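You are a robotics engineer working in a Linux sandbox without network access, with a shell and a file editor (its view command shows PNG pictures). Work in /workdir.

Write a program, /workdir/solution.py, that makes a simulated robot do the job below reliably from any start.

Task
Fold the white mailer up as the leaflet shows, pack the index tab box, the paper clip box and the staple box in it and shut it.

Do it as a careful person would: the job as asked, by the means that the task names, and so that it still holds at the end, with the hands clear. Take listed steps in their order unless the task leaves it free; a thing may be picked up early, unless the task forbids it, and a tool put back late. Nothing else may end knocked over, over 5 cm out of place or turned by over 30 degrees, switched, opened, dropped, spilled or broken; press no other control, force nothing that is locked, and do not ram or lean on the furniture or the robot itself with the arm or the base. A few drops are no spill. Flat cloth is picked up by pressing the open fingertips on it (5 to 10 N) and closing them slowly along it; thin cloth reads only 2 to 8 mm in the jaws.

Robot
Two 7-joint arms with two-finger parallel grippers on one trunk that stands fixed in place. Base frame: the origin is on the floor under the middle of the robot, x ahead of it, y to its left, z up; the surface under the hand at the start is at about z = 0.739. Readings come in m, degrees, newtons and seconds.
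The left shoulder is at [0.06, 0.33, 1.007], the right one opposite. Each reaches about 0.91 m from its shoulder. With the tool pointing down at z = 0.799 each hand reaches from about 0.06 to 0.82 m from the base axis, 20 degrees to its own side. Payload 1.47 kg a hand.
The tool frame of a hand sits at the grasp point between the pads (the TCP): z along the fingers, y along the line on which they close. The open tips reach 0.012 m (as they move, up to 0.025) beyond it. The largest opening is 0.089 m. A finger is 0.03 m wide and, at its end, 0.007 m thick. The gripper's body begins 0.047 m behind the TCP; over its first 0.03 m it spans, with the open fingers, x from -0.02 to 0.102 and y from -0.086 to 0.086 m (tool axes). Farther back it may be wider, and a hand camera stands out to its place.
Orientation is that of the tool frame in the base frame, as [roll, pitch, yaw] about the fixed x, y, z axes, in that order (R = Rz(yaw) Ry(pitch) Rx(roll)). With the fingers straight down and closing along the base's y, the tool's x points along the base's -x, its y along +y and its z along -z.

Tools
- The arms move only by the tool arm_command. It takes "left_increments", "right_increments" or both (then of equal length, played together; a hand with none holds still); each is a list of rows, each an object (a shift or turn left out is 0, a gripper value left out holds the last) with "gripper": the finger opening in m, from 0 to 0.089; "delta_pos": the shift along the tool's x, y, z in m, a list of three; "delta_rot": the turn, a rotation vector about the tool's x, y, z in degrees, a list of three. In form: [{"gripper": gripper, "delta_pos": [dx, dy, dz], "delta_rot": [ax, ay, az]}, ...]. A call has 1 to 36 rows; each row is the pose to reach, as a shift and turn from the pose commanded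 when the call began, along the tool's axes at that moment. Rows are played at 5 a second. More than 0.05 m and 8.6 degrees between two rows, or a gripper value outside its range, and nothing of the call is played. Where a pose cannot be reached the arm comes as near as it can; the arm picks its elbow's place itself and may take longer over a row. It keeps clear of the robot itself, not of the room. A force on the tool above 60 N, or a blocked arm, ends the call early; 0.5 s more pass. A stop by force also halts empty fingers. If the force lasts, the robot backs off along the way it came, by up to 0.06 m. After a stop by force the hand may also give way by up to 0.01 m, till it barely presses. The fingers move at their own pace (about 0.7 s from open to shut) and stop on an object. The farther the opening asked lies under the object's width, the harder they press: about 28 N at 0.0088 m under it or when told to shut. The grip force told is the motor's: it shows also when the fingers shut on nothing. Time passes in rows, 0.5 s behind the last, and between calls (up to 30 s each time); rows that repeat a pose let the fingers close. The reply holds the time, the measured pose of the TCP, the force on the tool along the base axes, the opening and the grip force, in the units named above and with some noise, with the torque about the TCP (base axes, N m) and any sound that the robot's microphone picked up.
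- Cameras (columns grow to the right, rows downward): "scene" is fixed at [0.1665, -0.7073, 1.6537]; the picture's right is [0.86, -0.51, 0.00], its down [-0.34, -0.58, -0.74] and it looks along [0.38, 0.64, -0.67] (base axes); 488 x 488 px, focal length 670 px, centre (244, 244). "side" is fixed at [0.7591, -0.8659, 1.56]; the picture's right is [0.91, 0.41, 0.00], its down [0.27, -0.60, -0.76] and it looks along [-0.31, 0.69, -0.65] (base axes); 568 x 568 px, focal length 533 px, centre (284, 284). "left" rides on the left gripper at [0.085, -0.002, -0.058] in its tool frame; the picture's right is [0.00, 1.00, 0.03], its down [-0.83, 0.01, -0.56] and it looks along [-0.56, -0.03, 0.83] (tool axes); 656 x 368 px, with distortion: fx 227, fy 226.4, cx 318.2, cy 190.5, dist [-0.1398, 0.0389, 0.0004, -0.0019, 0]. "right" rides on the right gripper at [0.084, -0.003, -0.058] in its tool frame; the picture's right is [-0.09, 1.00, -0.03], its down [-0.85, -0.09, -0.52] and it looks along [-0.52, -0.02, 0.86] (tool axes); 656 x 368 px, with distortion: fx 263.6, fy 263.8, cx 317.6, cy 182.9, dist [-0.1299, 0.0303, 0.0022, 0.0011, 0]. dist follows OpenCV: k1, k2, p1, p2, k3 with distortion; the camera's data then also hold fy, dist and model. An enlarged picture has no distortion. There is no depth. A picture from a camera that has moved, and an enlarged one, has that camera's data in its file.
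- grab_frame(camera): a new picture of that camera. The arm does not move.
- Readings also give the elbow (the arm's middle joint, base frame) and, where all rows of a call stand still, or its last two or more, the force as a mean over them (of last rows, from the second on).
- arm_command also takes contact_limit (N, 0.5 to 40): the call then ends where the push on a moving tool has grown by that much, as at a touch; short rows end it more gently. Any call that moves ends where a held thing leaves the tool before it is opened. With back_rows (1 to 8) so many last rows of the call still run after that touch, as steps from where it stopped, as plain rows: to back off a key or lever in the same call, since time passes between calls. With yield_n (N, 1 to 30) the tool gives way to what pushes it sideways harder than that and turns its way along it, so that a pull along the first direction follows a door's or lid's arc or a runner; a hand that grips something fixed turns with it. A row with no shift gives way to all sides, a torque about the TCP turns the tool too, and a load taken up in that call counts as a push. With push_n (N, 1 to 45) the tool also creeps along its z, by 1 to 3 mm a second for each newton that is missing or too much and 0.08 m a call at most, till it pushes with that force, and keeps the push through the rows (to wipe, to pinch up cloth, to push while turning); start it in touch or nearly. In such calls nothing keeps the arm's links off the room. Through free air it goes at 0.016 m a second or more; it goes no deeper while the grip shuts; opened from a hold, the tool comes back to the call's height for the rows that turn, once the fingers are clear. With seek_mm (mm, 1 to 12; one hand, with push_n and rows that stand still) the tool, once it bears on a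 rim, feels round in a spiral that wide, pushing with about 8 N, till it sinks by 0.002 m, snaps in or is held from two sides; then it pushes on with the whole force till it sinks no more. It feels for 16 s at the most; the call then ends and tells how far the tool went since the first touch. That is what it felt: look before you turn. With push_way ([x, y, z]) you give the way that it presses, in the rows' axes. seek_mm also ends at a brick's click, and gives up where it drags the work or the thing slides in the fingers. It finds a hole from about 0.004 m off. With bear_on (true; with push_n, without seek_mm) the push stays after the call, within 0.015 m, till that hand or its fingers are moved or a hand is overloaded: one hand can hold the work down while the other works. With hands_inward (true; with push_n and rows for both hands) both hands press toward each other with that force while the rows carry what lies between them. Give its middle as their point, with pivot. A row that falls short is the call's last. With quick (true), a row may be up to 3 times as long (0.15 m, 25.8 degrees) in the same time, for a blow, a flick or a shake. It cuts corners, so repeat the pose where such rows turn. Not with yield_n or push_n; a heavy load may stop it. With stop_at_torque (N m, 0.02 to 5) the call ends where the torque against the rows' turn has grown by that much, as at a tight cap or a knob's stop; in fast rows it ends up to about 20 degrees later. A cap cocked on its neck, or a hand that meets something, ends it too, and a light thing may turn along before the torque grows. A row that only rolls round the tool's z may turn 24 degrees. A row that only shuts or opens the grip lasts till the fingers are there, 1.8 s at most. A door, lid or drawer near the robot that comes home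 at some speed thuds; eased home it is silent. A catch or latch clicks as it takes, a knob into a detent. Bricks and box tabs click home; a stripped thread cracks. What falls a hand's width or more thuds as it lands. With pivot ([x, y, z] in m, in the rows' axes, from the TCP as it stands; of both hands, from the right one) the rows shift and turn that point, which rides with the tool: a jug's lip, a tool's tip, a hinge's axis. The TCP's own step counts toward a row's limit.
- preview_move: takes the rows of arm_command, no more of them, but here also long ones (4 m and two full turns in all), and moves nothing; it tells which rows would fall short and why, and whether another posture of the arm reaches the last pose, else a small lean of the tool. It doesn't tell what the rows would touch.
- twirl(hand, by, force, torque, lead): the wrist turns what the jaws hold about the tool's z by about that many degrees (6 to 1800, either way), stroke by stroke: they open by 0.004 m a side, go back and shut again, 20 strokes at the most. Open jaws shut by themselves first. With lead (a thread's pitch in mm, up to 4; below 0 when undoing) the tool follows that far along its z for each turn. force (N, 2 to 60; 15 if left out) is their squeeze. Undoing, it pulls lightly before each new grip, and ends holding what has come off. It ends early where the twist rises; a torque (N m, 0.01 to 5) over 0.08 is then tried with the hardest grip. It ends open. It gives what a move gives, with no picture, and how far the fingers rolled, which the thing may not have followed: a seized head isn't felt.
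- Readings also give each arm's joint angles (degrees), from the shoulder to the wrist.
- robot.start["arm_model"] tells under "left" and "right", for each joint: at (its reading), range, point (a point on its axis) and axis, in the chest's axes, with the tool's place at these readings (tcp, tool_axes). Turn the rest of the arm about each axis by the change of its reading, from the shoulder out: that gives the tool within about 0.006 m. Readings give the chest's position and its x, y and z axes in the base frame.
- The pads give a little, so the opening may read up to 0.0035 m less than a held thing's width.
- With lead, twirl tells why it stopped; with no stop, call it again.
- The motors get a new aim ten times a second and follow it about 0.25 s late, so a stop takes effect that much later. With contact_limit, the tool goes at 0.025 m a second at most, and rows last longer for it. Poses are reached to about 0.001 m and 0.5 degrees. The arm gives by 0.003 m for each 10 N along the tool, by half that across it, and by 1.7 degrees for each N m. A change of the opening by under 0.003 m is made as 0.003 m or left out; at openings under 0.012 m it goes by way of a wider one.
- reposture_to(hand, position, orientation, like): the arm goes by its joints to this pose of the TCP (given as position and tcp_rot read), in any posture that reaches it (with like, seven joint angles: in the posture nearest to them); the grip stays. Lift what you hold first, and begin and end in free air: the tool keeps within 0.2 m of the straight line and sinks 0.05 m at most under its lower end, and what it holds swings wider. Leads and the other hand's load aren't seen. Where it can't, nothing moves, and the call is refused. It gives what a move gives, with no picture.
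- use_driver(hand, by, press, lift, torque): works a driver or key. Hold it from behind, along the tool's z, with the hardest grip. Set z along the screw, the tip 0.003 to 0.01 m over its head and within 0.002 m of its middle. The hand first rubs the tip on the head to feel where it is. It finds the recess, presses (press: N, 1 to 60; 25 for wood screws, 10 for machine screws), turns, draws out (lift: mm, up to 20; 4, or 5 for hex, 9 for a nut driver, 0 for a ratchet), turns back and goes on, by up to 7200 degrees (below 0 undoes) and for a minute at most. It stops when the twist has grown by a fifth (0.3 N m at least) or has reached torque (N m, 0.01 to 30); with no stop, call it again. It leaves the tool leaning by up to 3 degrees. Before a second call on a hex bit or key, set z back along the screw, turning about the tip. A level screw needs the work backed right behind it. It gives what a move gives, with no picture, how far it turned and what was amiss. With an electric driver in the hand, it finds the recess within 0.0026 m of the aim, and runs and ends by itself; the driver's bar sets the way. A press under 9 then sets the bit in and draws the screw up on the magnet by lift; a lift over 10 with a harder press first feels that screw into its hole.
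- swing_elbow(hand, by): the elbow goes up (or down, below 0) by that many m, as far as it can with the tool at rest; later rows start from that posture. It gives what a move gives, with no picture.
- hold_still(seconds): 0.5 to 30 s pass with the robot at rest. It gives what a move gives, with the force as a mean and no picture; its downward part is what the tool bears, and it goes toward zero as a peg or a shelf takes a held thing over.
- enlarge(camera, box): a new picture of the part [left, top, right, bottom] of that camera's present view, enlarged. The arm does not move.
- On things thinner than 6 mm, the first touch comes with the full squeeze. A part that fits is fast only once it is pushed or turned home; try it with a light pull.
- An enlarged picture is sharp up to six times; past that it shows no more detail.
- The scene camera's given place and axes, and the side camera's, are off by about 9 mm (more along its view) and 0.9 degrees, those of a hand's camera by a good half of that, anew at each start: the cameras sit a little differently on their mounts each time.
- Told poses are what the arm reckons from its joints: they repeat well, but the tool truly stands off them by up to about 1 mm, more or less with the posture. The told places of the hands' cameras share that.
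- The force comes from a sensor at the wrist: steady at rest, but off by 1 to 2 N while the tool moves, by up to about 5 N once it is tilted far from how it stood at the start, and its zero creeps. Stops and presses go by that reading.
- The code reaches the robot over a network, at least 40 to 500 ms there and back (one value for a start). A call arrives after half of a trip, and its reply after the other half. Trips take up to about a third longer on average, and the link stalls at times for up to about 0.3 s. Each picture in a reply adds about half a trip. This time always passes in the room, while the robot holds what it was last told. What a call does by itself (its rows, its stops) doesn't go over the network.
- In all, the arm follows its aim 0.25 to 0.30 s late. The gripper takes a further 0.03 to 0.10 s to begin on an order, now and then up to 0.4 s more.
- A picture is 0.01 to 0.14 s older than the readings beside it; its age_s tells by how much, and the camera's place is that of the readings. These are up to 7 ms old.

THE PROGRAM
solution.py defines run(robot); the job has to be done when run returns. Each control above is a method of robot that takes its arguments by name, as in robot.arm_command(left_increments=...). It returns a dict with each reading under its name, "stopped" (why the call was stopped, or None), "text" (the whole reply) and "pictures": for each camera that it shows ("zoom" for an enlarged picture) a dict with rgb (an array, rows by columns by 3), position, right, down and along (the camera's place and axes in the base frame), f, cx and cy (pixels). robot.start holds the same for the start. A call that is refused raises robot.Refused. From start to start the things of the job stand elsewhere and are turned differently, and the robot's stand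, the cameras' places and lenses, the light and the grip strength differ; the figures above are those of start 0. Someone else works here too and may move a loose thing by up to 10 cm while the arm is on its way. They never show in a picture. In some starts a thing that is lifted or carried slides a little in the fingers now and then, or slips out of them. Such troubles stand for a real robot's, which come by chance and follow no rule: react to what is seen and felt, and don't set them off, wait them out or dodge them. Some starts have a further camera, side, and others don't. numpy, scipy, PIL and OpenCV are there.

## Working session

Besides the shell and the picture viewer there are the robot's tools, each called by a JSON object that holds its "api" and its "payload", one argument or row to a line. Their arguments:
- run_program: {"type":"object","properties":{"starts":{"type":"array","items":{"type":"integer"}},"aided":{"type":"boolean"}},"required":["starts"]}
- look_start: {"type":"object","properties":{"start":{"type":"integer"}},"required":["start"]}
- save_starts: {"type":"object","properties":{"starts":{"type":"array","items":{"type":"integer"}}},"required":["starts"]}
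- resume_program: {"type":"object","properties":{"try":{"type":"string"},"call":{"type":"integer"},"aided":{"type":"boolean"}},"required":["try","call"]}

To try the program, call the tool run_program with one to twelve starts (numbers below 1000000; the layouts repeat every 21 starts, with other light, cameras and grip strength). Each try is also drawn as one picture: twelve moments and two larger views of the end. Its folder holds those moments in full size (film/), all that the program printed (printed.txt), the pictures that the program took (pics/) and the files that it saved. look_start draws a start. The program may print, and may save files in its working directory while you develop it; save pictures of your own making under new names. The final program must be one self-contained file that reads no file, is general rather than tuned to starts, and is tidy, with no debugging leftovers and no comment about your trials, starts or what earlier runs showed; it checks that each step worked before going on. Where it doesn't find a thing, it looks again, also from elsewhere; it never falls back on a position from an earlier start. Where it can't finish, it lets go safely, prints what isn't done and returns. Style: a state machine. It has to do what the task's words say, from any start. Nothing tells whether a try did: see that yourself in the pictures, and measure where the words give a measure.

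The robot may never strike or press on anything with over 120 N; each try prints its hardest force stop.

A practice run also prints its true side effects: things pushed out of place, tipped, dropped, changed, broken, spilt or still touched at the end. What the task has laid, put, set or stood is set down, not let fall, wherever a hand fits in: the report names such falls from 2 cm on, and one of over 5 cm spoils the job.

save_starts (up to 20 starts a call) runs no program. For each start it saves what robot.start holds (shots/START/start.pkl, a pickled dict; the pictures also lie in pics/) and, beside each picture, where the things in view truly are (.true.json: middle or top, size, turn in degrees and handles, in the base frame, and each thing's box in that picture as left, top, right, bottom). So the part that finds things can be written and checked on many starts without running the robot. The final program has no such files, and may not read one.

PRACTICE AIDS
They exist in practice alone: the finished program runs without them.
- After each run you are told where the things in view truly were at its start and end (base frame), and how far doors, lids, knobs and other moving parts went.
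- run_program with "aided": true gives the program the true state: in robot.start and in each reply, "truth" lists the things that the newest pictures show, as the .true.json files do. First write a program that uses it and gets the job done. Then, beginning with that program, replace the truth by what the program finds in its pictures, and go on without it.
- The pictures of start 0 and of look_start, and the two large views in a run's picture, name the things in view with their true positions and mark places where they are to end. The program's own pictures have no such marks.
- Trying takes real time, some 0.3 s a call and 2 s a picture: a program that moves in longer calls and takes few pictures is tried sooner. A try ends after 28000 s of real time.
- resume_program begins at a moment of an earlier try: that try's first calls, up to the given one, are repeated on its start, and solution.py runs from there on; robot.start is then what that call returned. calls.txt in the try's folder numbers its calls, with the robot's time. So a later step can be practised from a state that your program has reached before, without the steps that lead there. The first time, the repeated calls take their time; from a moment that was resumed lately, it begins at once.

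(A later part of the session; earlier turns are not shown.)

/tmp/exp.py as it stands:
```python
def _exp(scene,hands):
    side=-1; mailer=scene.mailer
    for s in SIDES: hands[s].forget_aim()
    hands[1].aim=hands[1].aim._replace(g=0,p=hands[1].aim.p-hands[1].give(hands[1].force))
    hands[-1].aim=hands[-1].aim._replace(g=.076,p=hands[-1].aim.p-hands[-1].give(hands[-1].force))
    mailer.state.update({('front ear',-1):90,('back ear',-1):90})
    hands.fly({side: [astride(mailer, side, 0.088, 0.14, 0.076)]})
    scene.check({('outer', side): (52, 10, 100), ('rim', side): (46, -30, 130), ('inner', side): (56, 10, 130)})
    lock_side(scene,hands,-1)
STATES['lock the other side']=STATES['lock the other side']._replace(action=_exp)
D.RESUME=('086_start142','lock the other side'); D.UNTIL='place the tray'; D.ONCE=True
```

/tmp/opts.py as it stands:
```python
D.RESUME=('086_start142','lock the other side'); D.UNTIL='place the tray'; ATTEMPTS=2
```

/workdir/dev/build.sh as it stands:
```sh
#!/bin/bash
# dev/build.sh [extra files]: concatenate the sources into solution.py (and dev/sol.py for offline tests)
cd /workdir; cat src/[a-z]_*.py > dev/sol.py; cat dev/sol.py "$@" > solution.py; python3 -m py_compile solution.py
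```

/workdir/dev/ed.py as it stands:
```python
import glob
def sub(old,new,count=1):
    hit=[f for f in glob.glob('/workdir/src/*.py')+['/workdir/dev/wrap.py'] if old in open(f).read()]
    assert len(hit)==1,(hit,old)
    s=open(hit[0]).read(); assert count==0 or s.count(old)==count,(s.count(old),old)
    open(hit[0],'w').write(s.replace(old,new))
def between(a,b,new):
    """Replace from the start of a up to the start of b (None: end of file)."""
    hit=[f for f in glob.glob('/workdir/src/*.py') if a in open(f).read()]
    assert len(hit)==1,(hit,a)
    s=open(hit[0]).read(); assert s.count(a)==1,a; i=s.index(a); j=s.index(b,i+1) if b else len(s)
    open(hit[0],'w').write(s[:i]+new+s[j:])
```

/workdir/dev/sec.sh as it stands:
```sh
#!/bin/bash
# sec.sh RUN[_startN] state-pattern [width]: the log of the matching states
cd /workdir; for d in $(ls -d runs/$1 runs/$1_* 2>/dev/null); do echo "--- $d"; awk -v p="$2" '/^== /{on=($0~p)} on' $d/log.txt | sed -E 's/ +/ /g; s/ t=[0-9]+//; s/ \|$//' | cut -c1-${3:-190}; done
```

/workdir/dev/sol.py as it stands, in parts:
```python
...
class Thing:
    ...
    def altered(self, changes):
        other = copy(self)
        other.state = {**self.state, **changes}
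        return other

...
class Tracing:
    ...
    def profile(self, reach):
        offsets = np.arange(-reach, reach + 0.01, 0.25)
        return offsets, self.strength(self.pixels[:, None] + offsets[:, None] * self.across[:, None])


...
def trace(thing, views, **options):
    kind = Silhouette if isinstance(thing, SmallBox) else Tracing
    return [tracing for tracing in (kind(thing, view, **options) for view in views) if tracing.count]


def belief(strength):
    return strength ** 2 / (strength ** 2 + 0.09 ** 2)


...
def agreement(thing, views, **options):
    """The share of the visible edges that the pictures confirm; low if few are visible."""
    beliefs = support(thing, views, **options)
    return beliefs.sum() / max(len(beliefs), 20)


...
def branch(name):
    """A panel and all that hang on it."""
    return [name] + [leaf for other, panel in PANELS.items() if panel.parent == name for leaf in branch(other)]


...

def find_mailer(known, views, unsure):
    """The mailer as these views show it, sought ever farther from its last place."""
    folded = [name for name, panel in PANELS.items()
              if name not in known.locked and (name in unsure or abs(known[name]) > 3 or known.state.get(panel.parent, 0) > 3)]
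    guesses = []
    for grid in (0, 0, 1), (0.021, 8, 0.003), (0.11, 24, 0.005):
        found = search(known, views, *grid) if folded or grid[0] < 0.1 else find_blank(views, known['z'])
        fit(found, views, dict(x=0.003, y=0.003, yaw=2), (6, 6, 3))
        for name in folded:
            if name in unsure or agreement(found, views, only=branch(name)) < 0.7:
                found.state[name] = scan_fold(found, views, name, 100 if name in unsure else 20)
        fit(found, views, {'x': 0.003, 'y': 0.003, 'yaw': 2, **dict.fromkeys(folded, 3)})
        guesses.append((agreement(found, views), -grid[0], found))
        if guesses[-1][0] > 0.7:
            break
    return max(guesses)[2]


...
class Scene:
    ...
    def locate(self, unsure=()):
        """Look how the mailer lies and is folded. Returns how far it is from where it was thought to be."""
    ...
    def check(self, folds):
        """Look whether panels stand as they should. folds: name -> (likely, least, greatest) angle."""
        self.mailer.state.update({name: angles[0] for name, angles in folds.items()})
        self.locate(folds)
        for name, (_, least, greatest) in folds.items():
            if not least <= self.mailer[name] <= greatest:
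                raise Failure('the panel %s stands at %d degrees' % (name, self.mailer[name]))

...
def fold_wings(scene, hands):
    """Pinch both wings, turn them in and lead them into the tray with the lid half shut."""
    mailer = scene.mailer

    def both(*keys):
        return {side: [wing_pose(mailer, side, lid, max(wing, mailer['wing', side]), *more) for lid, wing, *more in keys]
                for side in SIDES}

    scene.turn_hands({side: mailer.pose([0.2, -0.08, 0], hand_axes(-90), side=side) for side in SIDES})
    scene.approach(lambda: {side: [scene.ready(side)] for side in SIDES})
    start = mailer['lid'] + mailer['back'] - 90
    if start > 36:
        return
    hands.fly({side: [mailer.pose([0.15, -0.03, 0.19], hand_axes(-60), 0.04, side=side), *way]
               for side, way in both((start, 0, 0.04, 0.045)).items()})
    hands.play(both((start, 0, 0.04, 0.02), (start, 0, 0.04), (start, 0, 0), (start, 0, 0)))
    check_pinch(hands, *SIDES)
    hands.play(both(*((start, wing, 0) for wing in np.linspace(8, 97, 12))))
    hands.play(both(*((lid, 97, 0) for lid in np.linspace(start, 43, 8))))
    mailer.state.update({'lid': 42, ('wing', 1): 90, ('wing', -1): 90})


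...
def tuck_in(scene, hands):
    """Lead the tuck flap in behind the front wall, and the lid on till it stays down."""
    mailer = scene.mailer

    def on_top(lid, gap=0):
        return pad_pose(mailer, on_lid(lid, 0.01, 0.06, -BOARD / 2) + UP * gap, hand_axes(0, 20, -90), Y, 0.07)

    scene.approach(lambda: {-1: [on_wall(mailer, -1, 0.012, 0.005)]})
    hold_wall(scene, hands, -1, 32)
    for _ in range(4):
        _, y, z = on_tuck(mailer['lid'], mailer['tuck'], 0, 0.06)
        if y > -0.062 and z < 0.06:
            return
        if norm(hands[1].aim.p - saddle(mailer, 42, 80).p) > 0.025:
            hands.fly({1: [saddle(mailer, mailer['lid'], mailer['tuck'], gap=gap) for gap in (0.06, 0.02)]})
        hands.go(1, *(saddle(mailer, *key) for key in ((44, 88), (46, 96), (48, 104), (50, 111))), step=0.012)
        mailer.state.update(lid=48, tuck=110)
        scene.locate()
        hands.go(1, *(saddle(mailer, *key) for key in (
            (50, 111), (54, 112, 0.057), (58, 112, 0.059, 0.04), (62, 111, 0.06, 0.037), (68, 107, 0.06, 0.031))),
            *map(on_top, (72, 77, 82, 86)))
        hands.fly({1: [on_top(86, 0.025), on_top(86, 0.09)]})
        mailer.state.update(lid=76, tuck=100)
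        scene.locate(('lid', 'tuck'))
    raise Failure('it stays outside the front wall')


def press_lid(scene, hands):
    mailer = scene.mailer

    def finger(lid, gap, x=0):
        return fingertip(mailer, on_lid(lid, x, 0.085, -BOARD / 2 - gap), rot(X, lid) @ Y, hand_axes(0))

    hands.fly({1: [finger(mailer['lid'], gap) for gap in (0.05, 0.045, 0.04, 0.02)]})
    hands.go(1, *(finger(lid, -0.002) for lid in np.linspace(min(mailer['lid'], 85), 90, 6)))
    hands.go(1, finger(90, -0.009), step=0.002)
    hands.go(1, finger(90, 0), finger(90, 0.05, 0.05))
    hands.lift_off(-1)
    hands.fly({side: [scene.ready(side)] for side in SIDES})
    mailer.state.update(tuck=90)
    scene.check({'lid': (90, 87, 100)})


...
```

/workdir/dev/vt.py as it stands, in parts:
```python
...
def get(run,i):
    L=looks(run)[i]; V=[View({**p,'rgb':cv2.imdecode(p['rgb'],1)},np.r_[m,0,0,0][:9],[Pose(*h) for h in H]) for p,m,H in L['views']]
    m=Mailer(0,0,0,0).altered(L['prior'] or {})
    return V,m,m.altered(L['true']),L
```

```bash
cd /workdir && cat > /tmp/e.py <<'E'
from ed import *
sub('def find_mailer(','''def scan_lid(mailer, views):
    """The angles of a closing lid and its flap, from the edges that stand above the tray. A shut lid has none."""
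    def score(angles):
        return sum(np.sum(belief(t.profile(1.5)[1].max(axis=1))[t.points[:, 2] > mailer['z'] + 0.073] - 0.63)
                   for t in trace(mailer.altered(angles), views, only=branch('lid')))

    tucked = [dict(lid=lid, tuck=np.interp(lid, (64, 81, 91), (106, 97, 88))) for lid in range(90, 53, -2)]
    return max(tucked + [dict(lid=lid, tuck=tuck) for lid in range(10, 54, 2) for tuck in (0, 40, 48, 56, 64, 72)], key=score)


def find_mailer(''')
sub("""            if name in unsure or agreement(found""","""            if name == 'lid' and name in unsure and known[name] > 36:
                found.state.update(scan_lid(found, views))
            elif name in unsure or agreement(found""")
sub("mailer.state.update({'lid': 42, ('wing', 1)","mailer.state.update({'back': 91, 'lid': 42, ('wing', 1)")
sub("""        mailer.state.update(lid=76, tuck=100)
        scene.locate(('lid', 'tuck'))""","""        mailer.state.update(lid=80, tuck=98)
        scene.locate(['lid'])""")
sub("scene.check({'lid': (90, 87, 100)})","scene.check({'lid': (90, 85, 100)})")
E
dev/py /tmp/e.py; dev/build.sh; cat > /tmp/t.py <<'E'
from vt import *
cases=[('087_start107',5),('087_start107',6),('086_start107',70)]+[('086_start%d'%s,i) for s in (110,136,137,144) for i in (-2,-1)]
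for run,i in cases:
    V,m,t,L=get(run,i)
    m.locked=L['locked']; m.state['back']=91
    for pr in ((80,98),(90,90)):
        f=find_mailer(m.altered(dict(lid=pr[0],tuck=pr[1])),V,('lid',)); print(run,i,'%.0f/%.0f %.0f/%.0f %.2f'%(f['lid'],t['lid'],f['tuck'],t['tuck'],agreement(f,V)),end=' | ')
    print()
E
dev/py /tmp/t.py; sed -i "s/086_start142/077_start9/; s/g=.076/g=0/; s/0.14, 0.076/0.14, 0/" /tmp/exp.py; dev/build.sh dev/wrap.py /tmp/exp.py
```

```text
087_start107 5 82/81 96/97 0.87 | 087_start107 5 82/81 96/97 0.87 | 
087_start107 6 91/91 89/88 0.83 | 087_start107 6 91/91 89/88 0.83 | 
086_start107 70 47/46 71/71 0.80 | 086_start107 70 47/46 71/71 0.80 | 
086_start110 -2 61/60 105/106 0.87 | 086_start110 -2 61/60 105/106 0.87 | 
086_start110 -1 91/91 89/88 0.85 | 086_start110 -1 91/91 89/88 0.85 | 
086_start136 -2 58/57 105/106 0.82 | 086_start136 -2 58/57 105/106 0.81 | 
086_start136 -1 91/91 89/88 0.85 | 086_start136 -1 91/91 89/88 0.85 | 
086_start137 -2 61/60 105/106 0.79 | 086_start137 -2 61/60 105/106 0.79 | 
086_start137 -1 91/91 89/88 0.83 | 086_start137 -1 90/91 89/88 0.83 | 
086_start144 -2 59/58 105/106 0.81 | 086_start144 -2 91/58 90/106 0.78 | 
086_start144 -1 91/91 89/88 0.82 | 086_start144 -1 91/91 89/88 0.82 | 
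```

{"api": "resume_program", "payload": {
  "try": "077_start9",
  "call": 285,
  "aided": true
}}

```text
start 9: the program ran to its end; ended at 517 s after 27 calls; force stops 0; side effects: starter box right side is still touched; starter box right inner is still touched; picture: runs/090_start9/film.png
truly, at the start (base frame, m): white mailer middle [0.578, -0.143, 0.743], turned 47.0 degrees; index tab box middle [0.784, -0.352, 0.749], turned -36.0 degrees; white mailer inside top [0.575, -0.141, 0.744], turned 47.0 degrees; paper clip box middle [0.814, -0.194, 0.75], turned 1.0 degrees; staple box middle [0.688, 0.257, 0.749], turned 69.0 degrees; white mailer right lid wing middle [0.525, 0.051, 0.743], turned to 0.0 degrees (shut 90.0, open 0.0); white mailer tuck flap middle [0.394, 0.03, 0.743], turned to -0.0 degrees (shut 90.0, open 0.0); white mailer lid middle [0.453, -0.026, 0.743], turned to -0.0 degrees (shut 90.0, open 0.0); white mailer left wall top middle [0.467, -0.261, 0.743], turned to 0.0 degrees (shut 90.0, open 0.0); white mailer left outer wall middle [0.492, -0.235, 0.743], turned to -0.0 degrees (shut 90.0, open 0.0); white mailer right back ear middle [0.594, -0.002, 0.743], turned to 0.0 degrees (shut 90.0, open 0.0); white mailer left inner wall middle [0.443, -0.287, 0.743], turned to 0.0 degrees (shut 90.0, open 0.0); white mailer left back ear middle [0.438, -0.168, 0.743], turned to 0.0 degrees (shut 90.0, open 0.0); white mailer back wall middle [0.515, -0.084, 0.743], turned to -0.0 degrees (shut 90.0, open 0.0); white mailer left front ear middle [0.562, -0.285, 0.743], turned to -0.0 degrees (shut 90.0, open 0.0); white mailer left lid wing middle [0.38, -0.103, 0.743], turned to 0.0 degrees (shut 90.0,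 open 0.0)
truly, at the end (base frame, m): white mailer middle [0.576, -0.029, 0.743], turned 87.0 degrees; index tab box middle [0.784, -0.352, 0.749], turned -36.0 degrees; white mailer inside top [0.572, -0.029, 0.744], turned 87.0 degrees; paper clip box middle [0.691, -0.44, 0.75], turned -19.0 degrees; staple box middle [0.688, 0.257, 0.749], turned 69.0 degrees; white mailer right wall top middle [0.581, 0.061, 0.807], turned to 94.8 degrees (shut 90.0, open 0.0); white mailer right outer wall middle [0.582, 0.064, 0.775], turned to 89.7 degrees (shut 90.0, open 0.0); white mailer right inner wall middle [0.581, 0.058, 0.775], turned to 85.6 degrees (shut 90.0, open 0.0); white mailer right front ear middle [0.611, 0.059, 0.774], turned to 89.5 degrees (shut 90.0, open 0.0); white mailer right back ear middle [0.552, 0.063, 0.773], turned to 89.5 degrees (shut 90.0, open 0.0); white mailer left lid wing middle [0.52, -0.132, 0.86], turned to 0.0 degrees (shut 90.0, open 0.0); white mailer left inner wall middle [0.57, -0.133, 0.814], turned to 53.0 degrees (shut 90.0, open 0.0); white mailer right lid wing middle [0.533, 0.08, 0.86], turned to 1.4 degrees (shut 90.0, open 0.0); white mailer front wall middle [0.63, -0.032, 0.775], turned to 90.3 degrees (shut 90.0, open 0.0); white mailer left wall top middle [0.568, -0.163, 0.796], turned to 50.3 degrees (shut 90.0, open 0.0); white mailer lid middle [0.526, -0.026, 0.86], turned to 2.4 degrees (shut 90.0, open 0.0)
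truly, parts that move: white mailer right lid wing turns from 90 (shut) to 0 (open) degrees: 0 at the start, -0.6 to 3.1 on the way, 1.4 at the end; white mailer tuck flap turns from 90 (shut) to 0 (open) degrees: -0 at the start, -0 to -0 on the way, 0 at the end; white mailer lid turns from 90 (shut) to 0 (open) degrees: -0 at the start, -0 to 15.6 on the way, 2.4 at the end; white mailer left wall top turns from 90 (shut) to 0 (open) degrees: 0 at the start, 0 to 98.5 on the way, 50.3 at the end; white mailer left outer wall turns from 90 (shut) to 0 (open) degrees: -0 at the start, -0.1 to 90.2 on the way, 66.9 at the end; white mailer right back ear turns from 90 (shut) to 0 (open) degrees: 0 at the start, -19.4 to 172 on the way, 89.5 at the end; white mailer left inner wall turns from 90 (shut) to 0 (open) degrees: 0 at the start, 0 to 93.8 on the way, 53 at the end; white mailer left back ear turns from 90 (shut) to 0 (open) degrees: 0 at the start, -19.4 to 171.7 on the way, 108.8 at the end
```

```bash
cd /workdir && dev/sec.sh 090 'lock' 150 | head -50
```

```text
--- runs/090_start9
== lock the other side call 234
#235 _exp R(-88.0 -12.5 139.4) F(0 0 0) | x=576 y=-29 yaw=87 r+=95 o+=90 i+=86 fe+=90 i-=53 be+=90 r-=56 fe-=93 o-=41 be-=95 front=88 back=88 ind(784 
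 look0 0.79 err(1.3 0.1 -0.5) fe+=76/90 r+=102/95 r-=47/56 i-=58/53
 check o-=42/41 r-=47/56 i-=58/53
#238 fold_rim R(-200.8 -13.6 52.6) F(-0 -1 0) | r-=53
#239 fold_rim R(-81.5 -14.1 73.8) F(-0 -0 0) | i-=56 r-=58 o-=59
#240 fold_rim R(-70.7 -14.9 67.9) F(-3 7 16) | i-=71 r-=46 fe-=111 o-=63 be-=112
#241 fold_rim R(-58.4 -15.5 64.9) F(-5 -0 6) right SHORT: row 6 (row 6: the arm would meet the other arm; short by 0.005 m and 7.0 degrees) | i-=64 r-
#242 lock_side R(-86.0 -11.3 137.7) F(0 -0 1) o75.7 | i-=53 lid=2
#243 lock_side R(-86.3 -10.9 137.6) F(0 -0 1) o75.7
 look1 0.81 err(1.0 -0.2 -0.4) fe+=76/90 be+=84/90 r+=102/95 be-=96/141 o-=50/71
 check o-=50/71 r-=50/51 i-=56/53
#246 fold_rim R(-191.9 -13.5 67.4) F(0 -1 0) | o-=50 back=91
#247 fold_rim R(-80.6 -14.5 74.1) F(-0 -1 0) | r-=57 o-=62 be-=95
#248 fold_rim R(-70.4 -15.8 67.7) F(-3 6 14) | i-=69 r-=48 fe-=99 be-=101
#249 fold_rim R(-57.1 -15.6 65.0) F(-2 1 5) right SHORT: row 6 (row 6: the arm would meet the other arm; short by 0.006 m and 7.0 degrees) | fe-=125 o
#250 lock_side R(-86.6 -11.7 137.6) F(0 -0 1) o76.4 | i-=53 r-=52
#251 lock_side R(-87.6 -11.5 137.9) F(1 -0 1) o76.4
 look2 0.81 err(0.6 0.1 -0.4) fe+=76/90 be+=84/90 r+=102/95 fe-=93/125 o-=50/69
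 check o-=50/69 r-=49/52 i-=56/53
#254 fold_rim R(-191.4 -15.1 68.3) F(0 -0 -0) | o-=50
#255 fold_rim R(-79.4 -13.3 73.9) F(-1 -0 0) | i-=55 r-=58 fe-=92 o-=61
#256 fold_rim R(-70.6 -15.4 68.0) F(-4 7 15) | i-=72 r-=45 fe-=97 be-=100
#257 fold_rim R(-56.8 -15.9 65.8) F(-1 -0 7) right SHORT: row 6 (row 6: the arm would meet the other arm; short by 0.006 m and 7.0 degrees) | fe-=114 
#258 lock_side R(-88.0 -10.9 136.9) F(0 0 0) o75.9 | i-=53 r-=50
#259 lock_side R(-88.0 -10.9 136.9) F(0 0 0) o75.9
 look3 0.81 err(0.4 0.3 -0.4) fe+=76/90 be+=84/90 r+=102/95 fe-=93/114 be-=96/109 o-=50/67
 check o-=50/67 r-=48/50 i-=55/53
!! FAILURE lock the other side : the tabs did not click home
```

```bash
cd /workdir && wc -l src/*.py && cat dev/mk.sh dev/build.sh && cat /tmp/exp.py
```

```text
  321 src/a_base.py
  183 src/c_model.py
  321 src/d_vision.py
  117 src/e_scene.py
  497 src/f_fold.py
  244 src/g_pack.py
  121 src/h_lid.py
   49 src/i_run.py
 1853 total
#!/bin/bash
# dev build: dev/mk.sh "D.CHEAT=True; ..."
echo "$1" > /tmp/opts.py; /workdir/dev/build.sh /workdir/dev/wrap.py /tmp/opts.py
#!/bin/bash
# dev/build.sh [extra files]: concatenate the sources into solution.py (and dev/sol.py for offline tests)
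cd /workdir; cat src/[a-z]_*.py > dev/sol.py; cat dev/sol.py "$@" > solution.py; python3 -m py_compile solution.py
def _exp(scene,hands):
    side=-1; mailer=scene.mailer
    for s in SIDES: hands[s].forget_aim()
    hands[1].aim=hands[1].aim._replace(g=0,p=hands[1].aim.p-hands[1].give(hands[1].force))
    hands[-1].aim=hands[-1].aim._replace(g=0,p=hands[-1].aim.p-hands[-1].give(hands[-1].force))
    mailer.state.update({('front ear',-1):90,('back ear',-1):90})
    hands.fly({side: [astride(mailer, side, 0.088, 0.14, 0)]})
    scene.check({('outer', side): (52, 10, 100), ('rim', side): (46, -30, 130), ('inner', side): (56, 10, 130)})
    lock_side(scene,hands,-1)
STATES['lock the other side']=STATES['lock the other side']._replace(action=_exp)
D.RESUME=('077_start9','lock the other side'); D.UNTIL='place the tray'; D.ONCE=True
```

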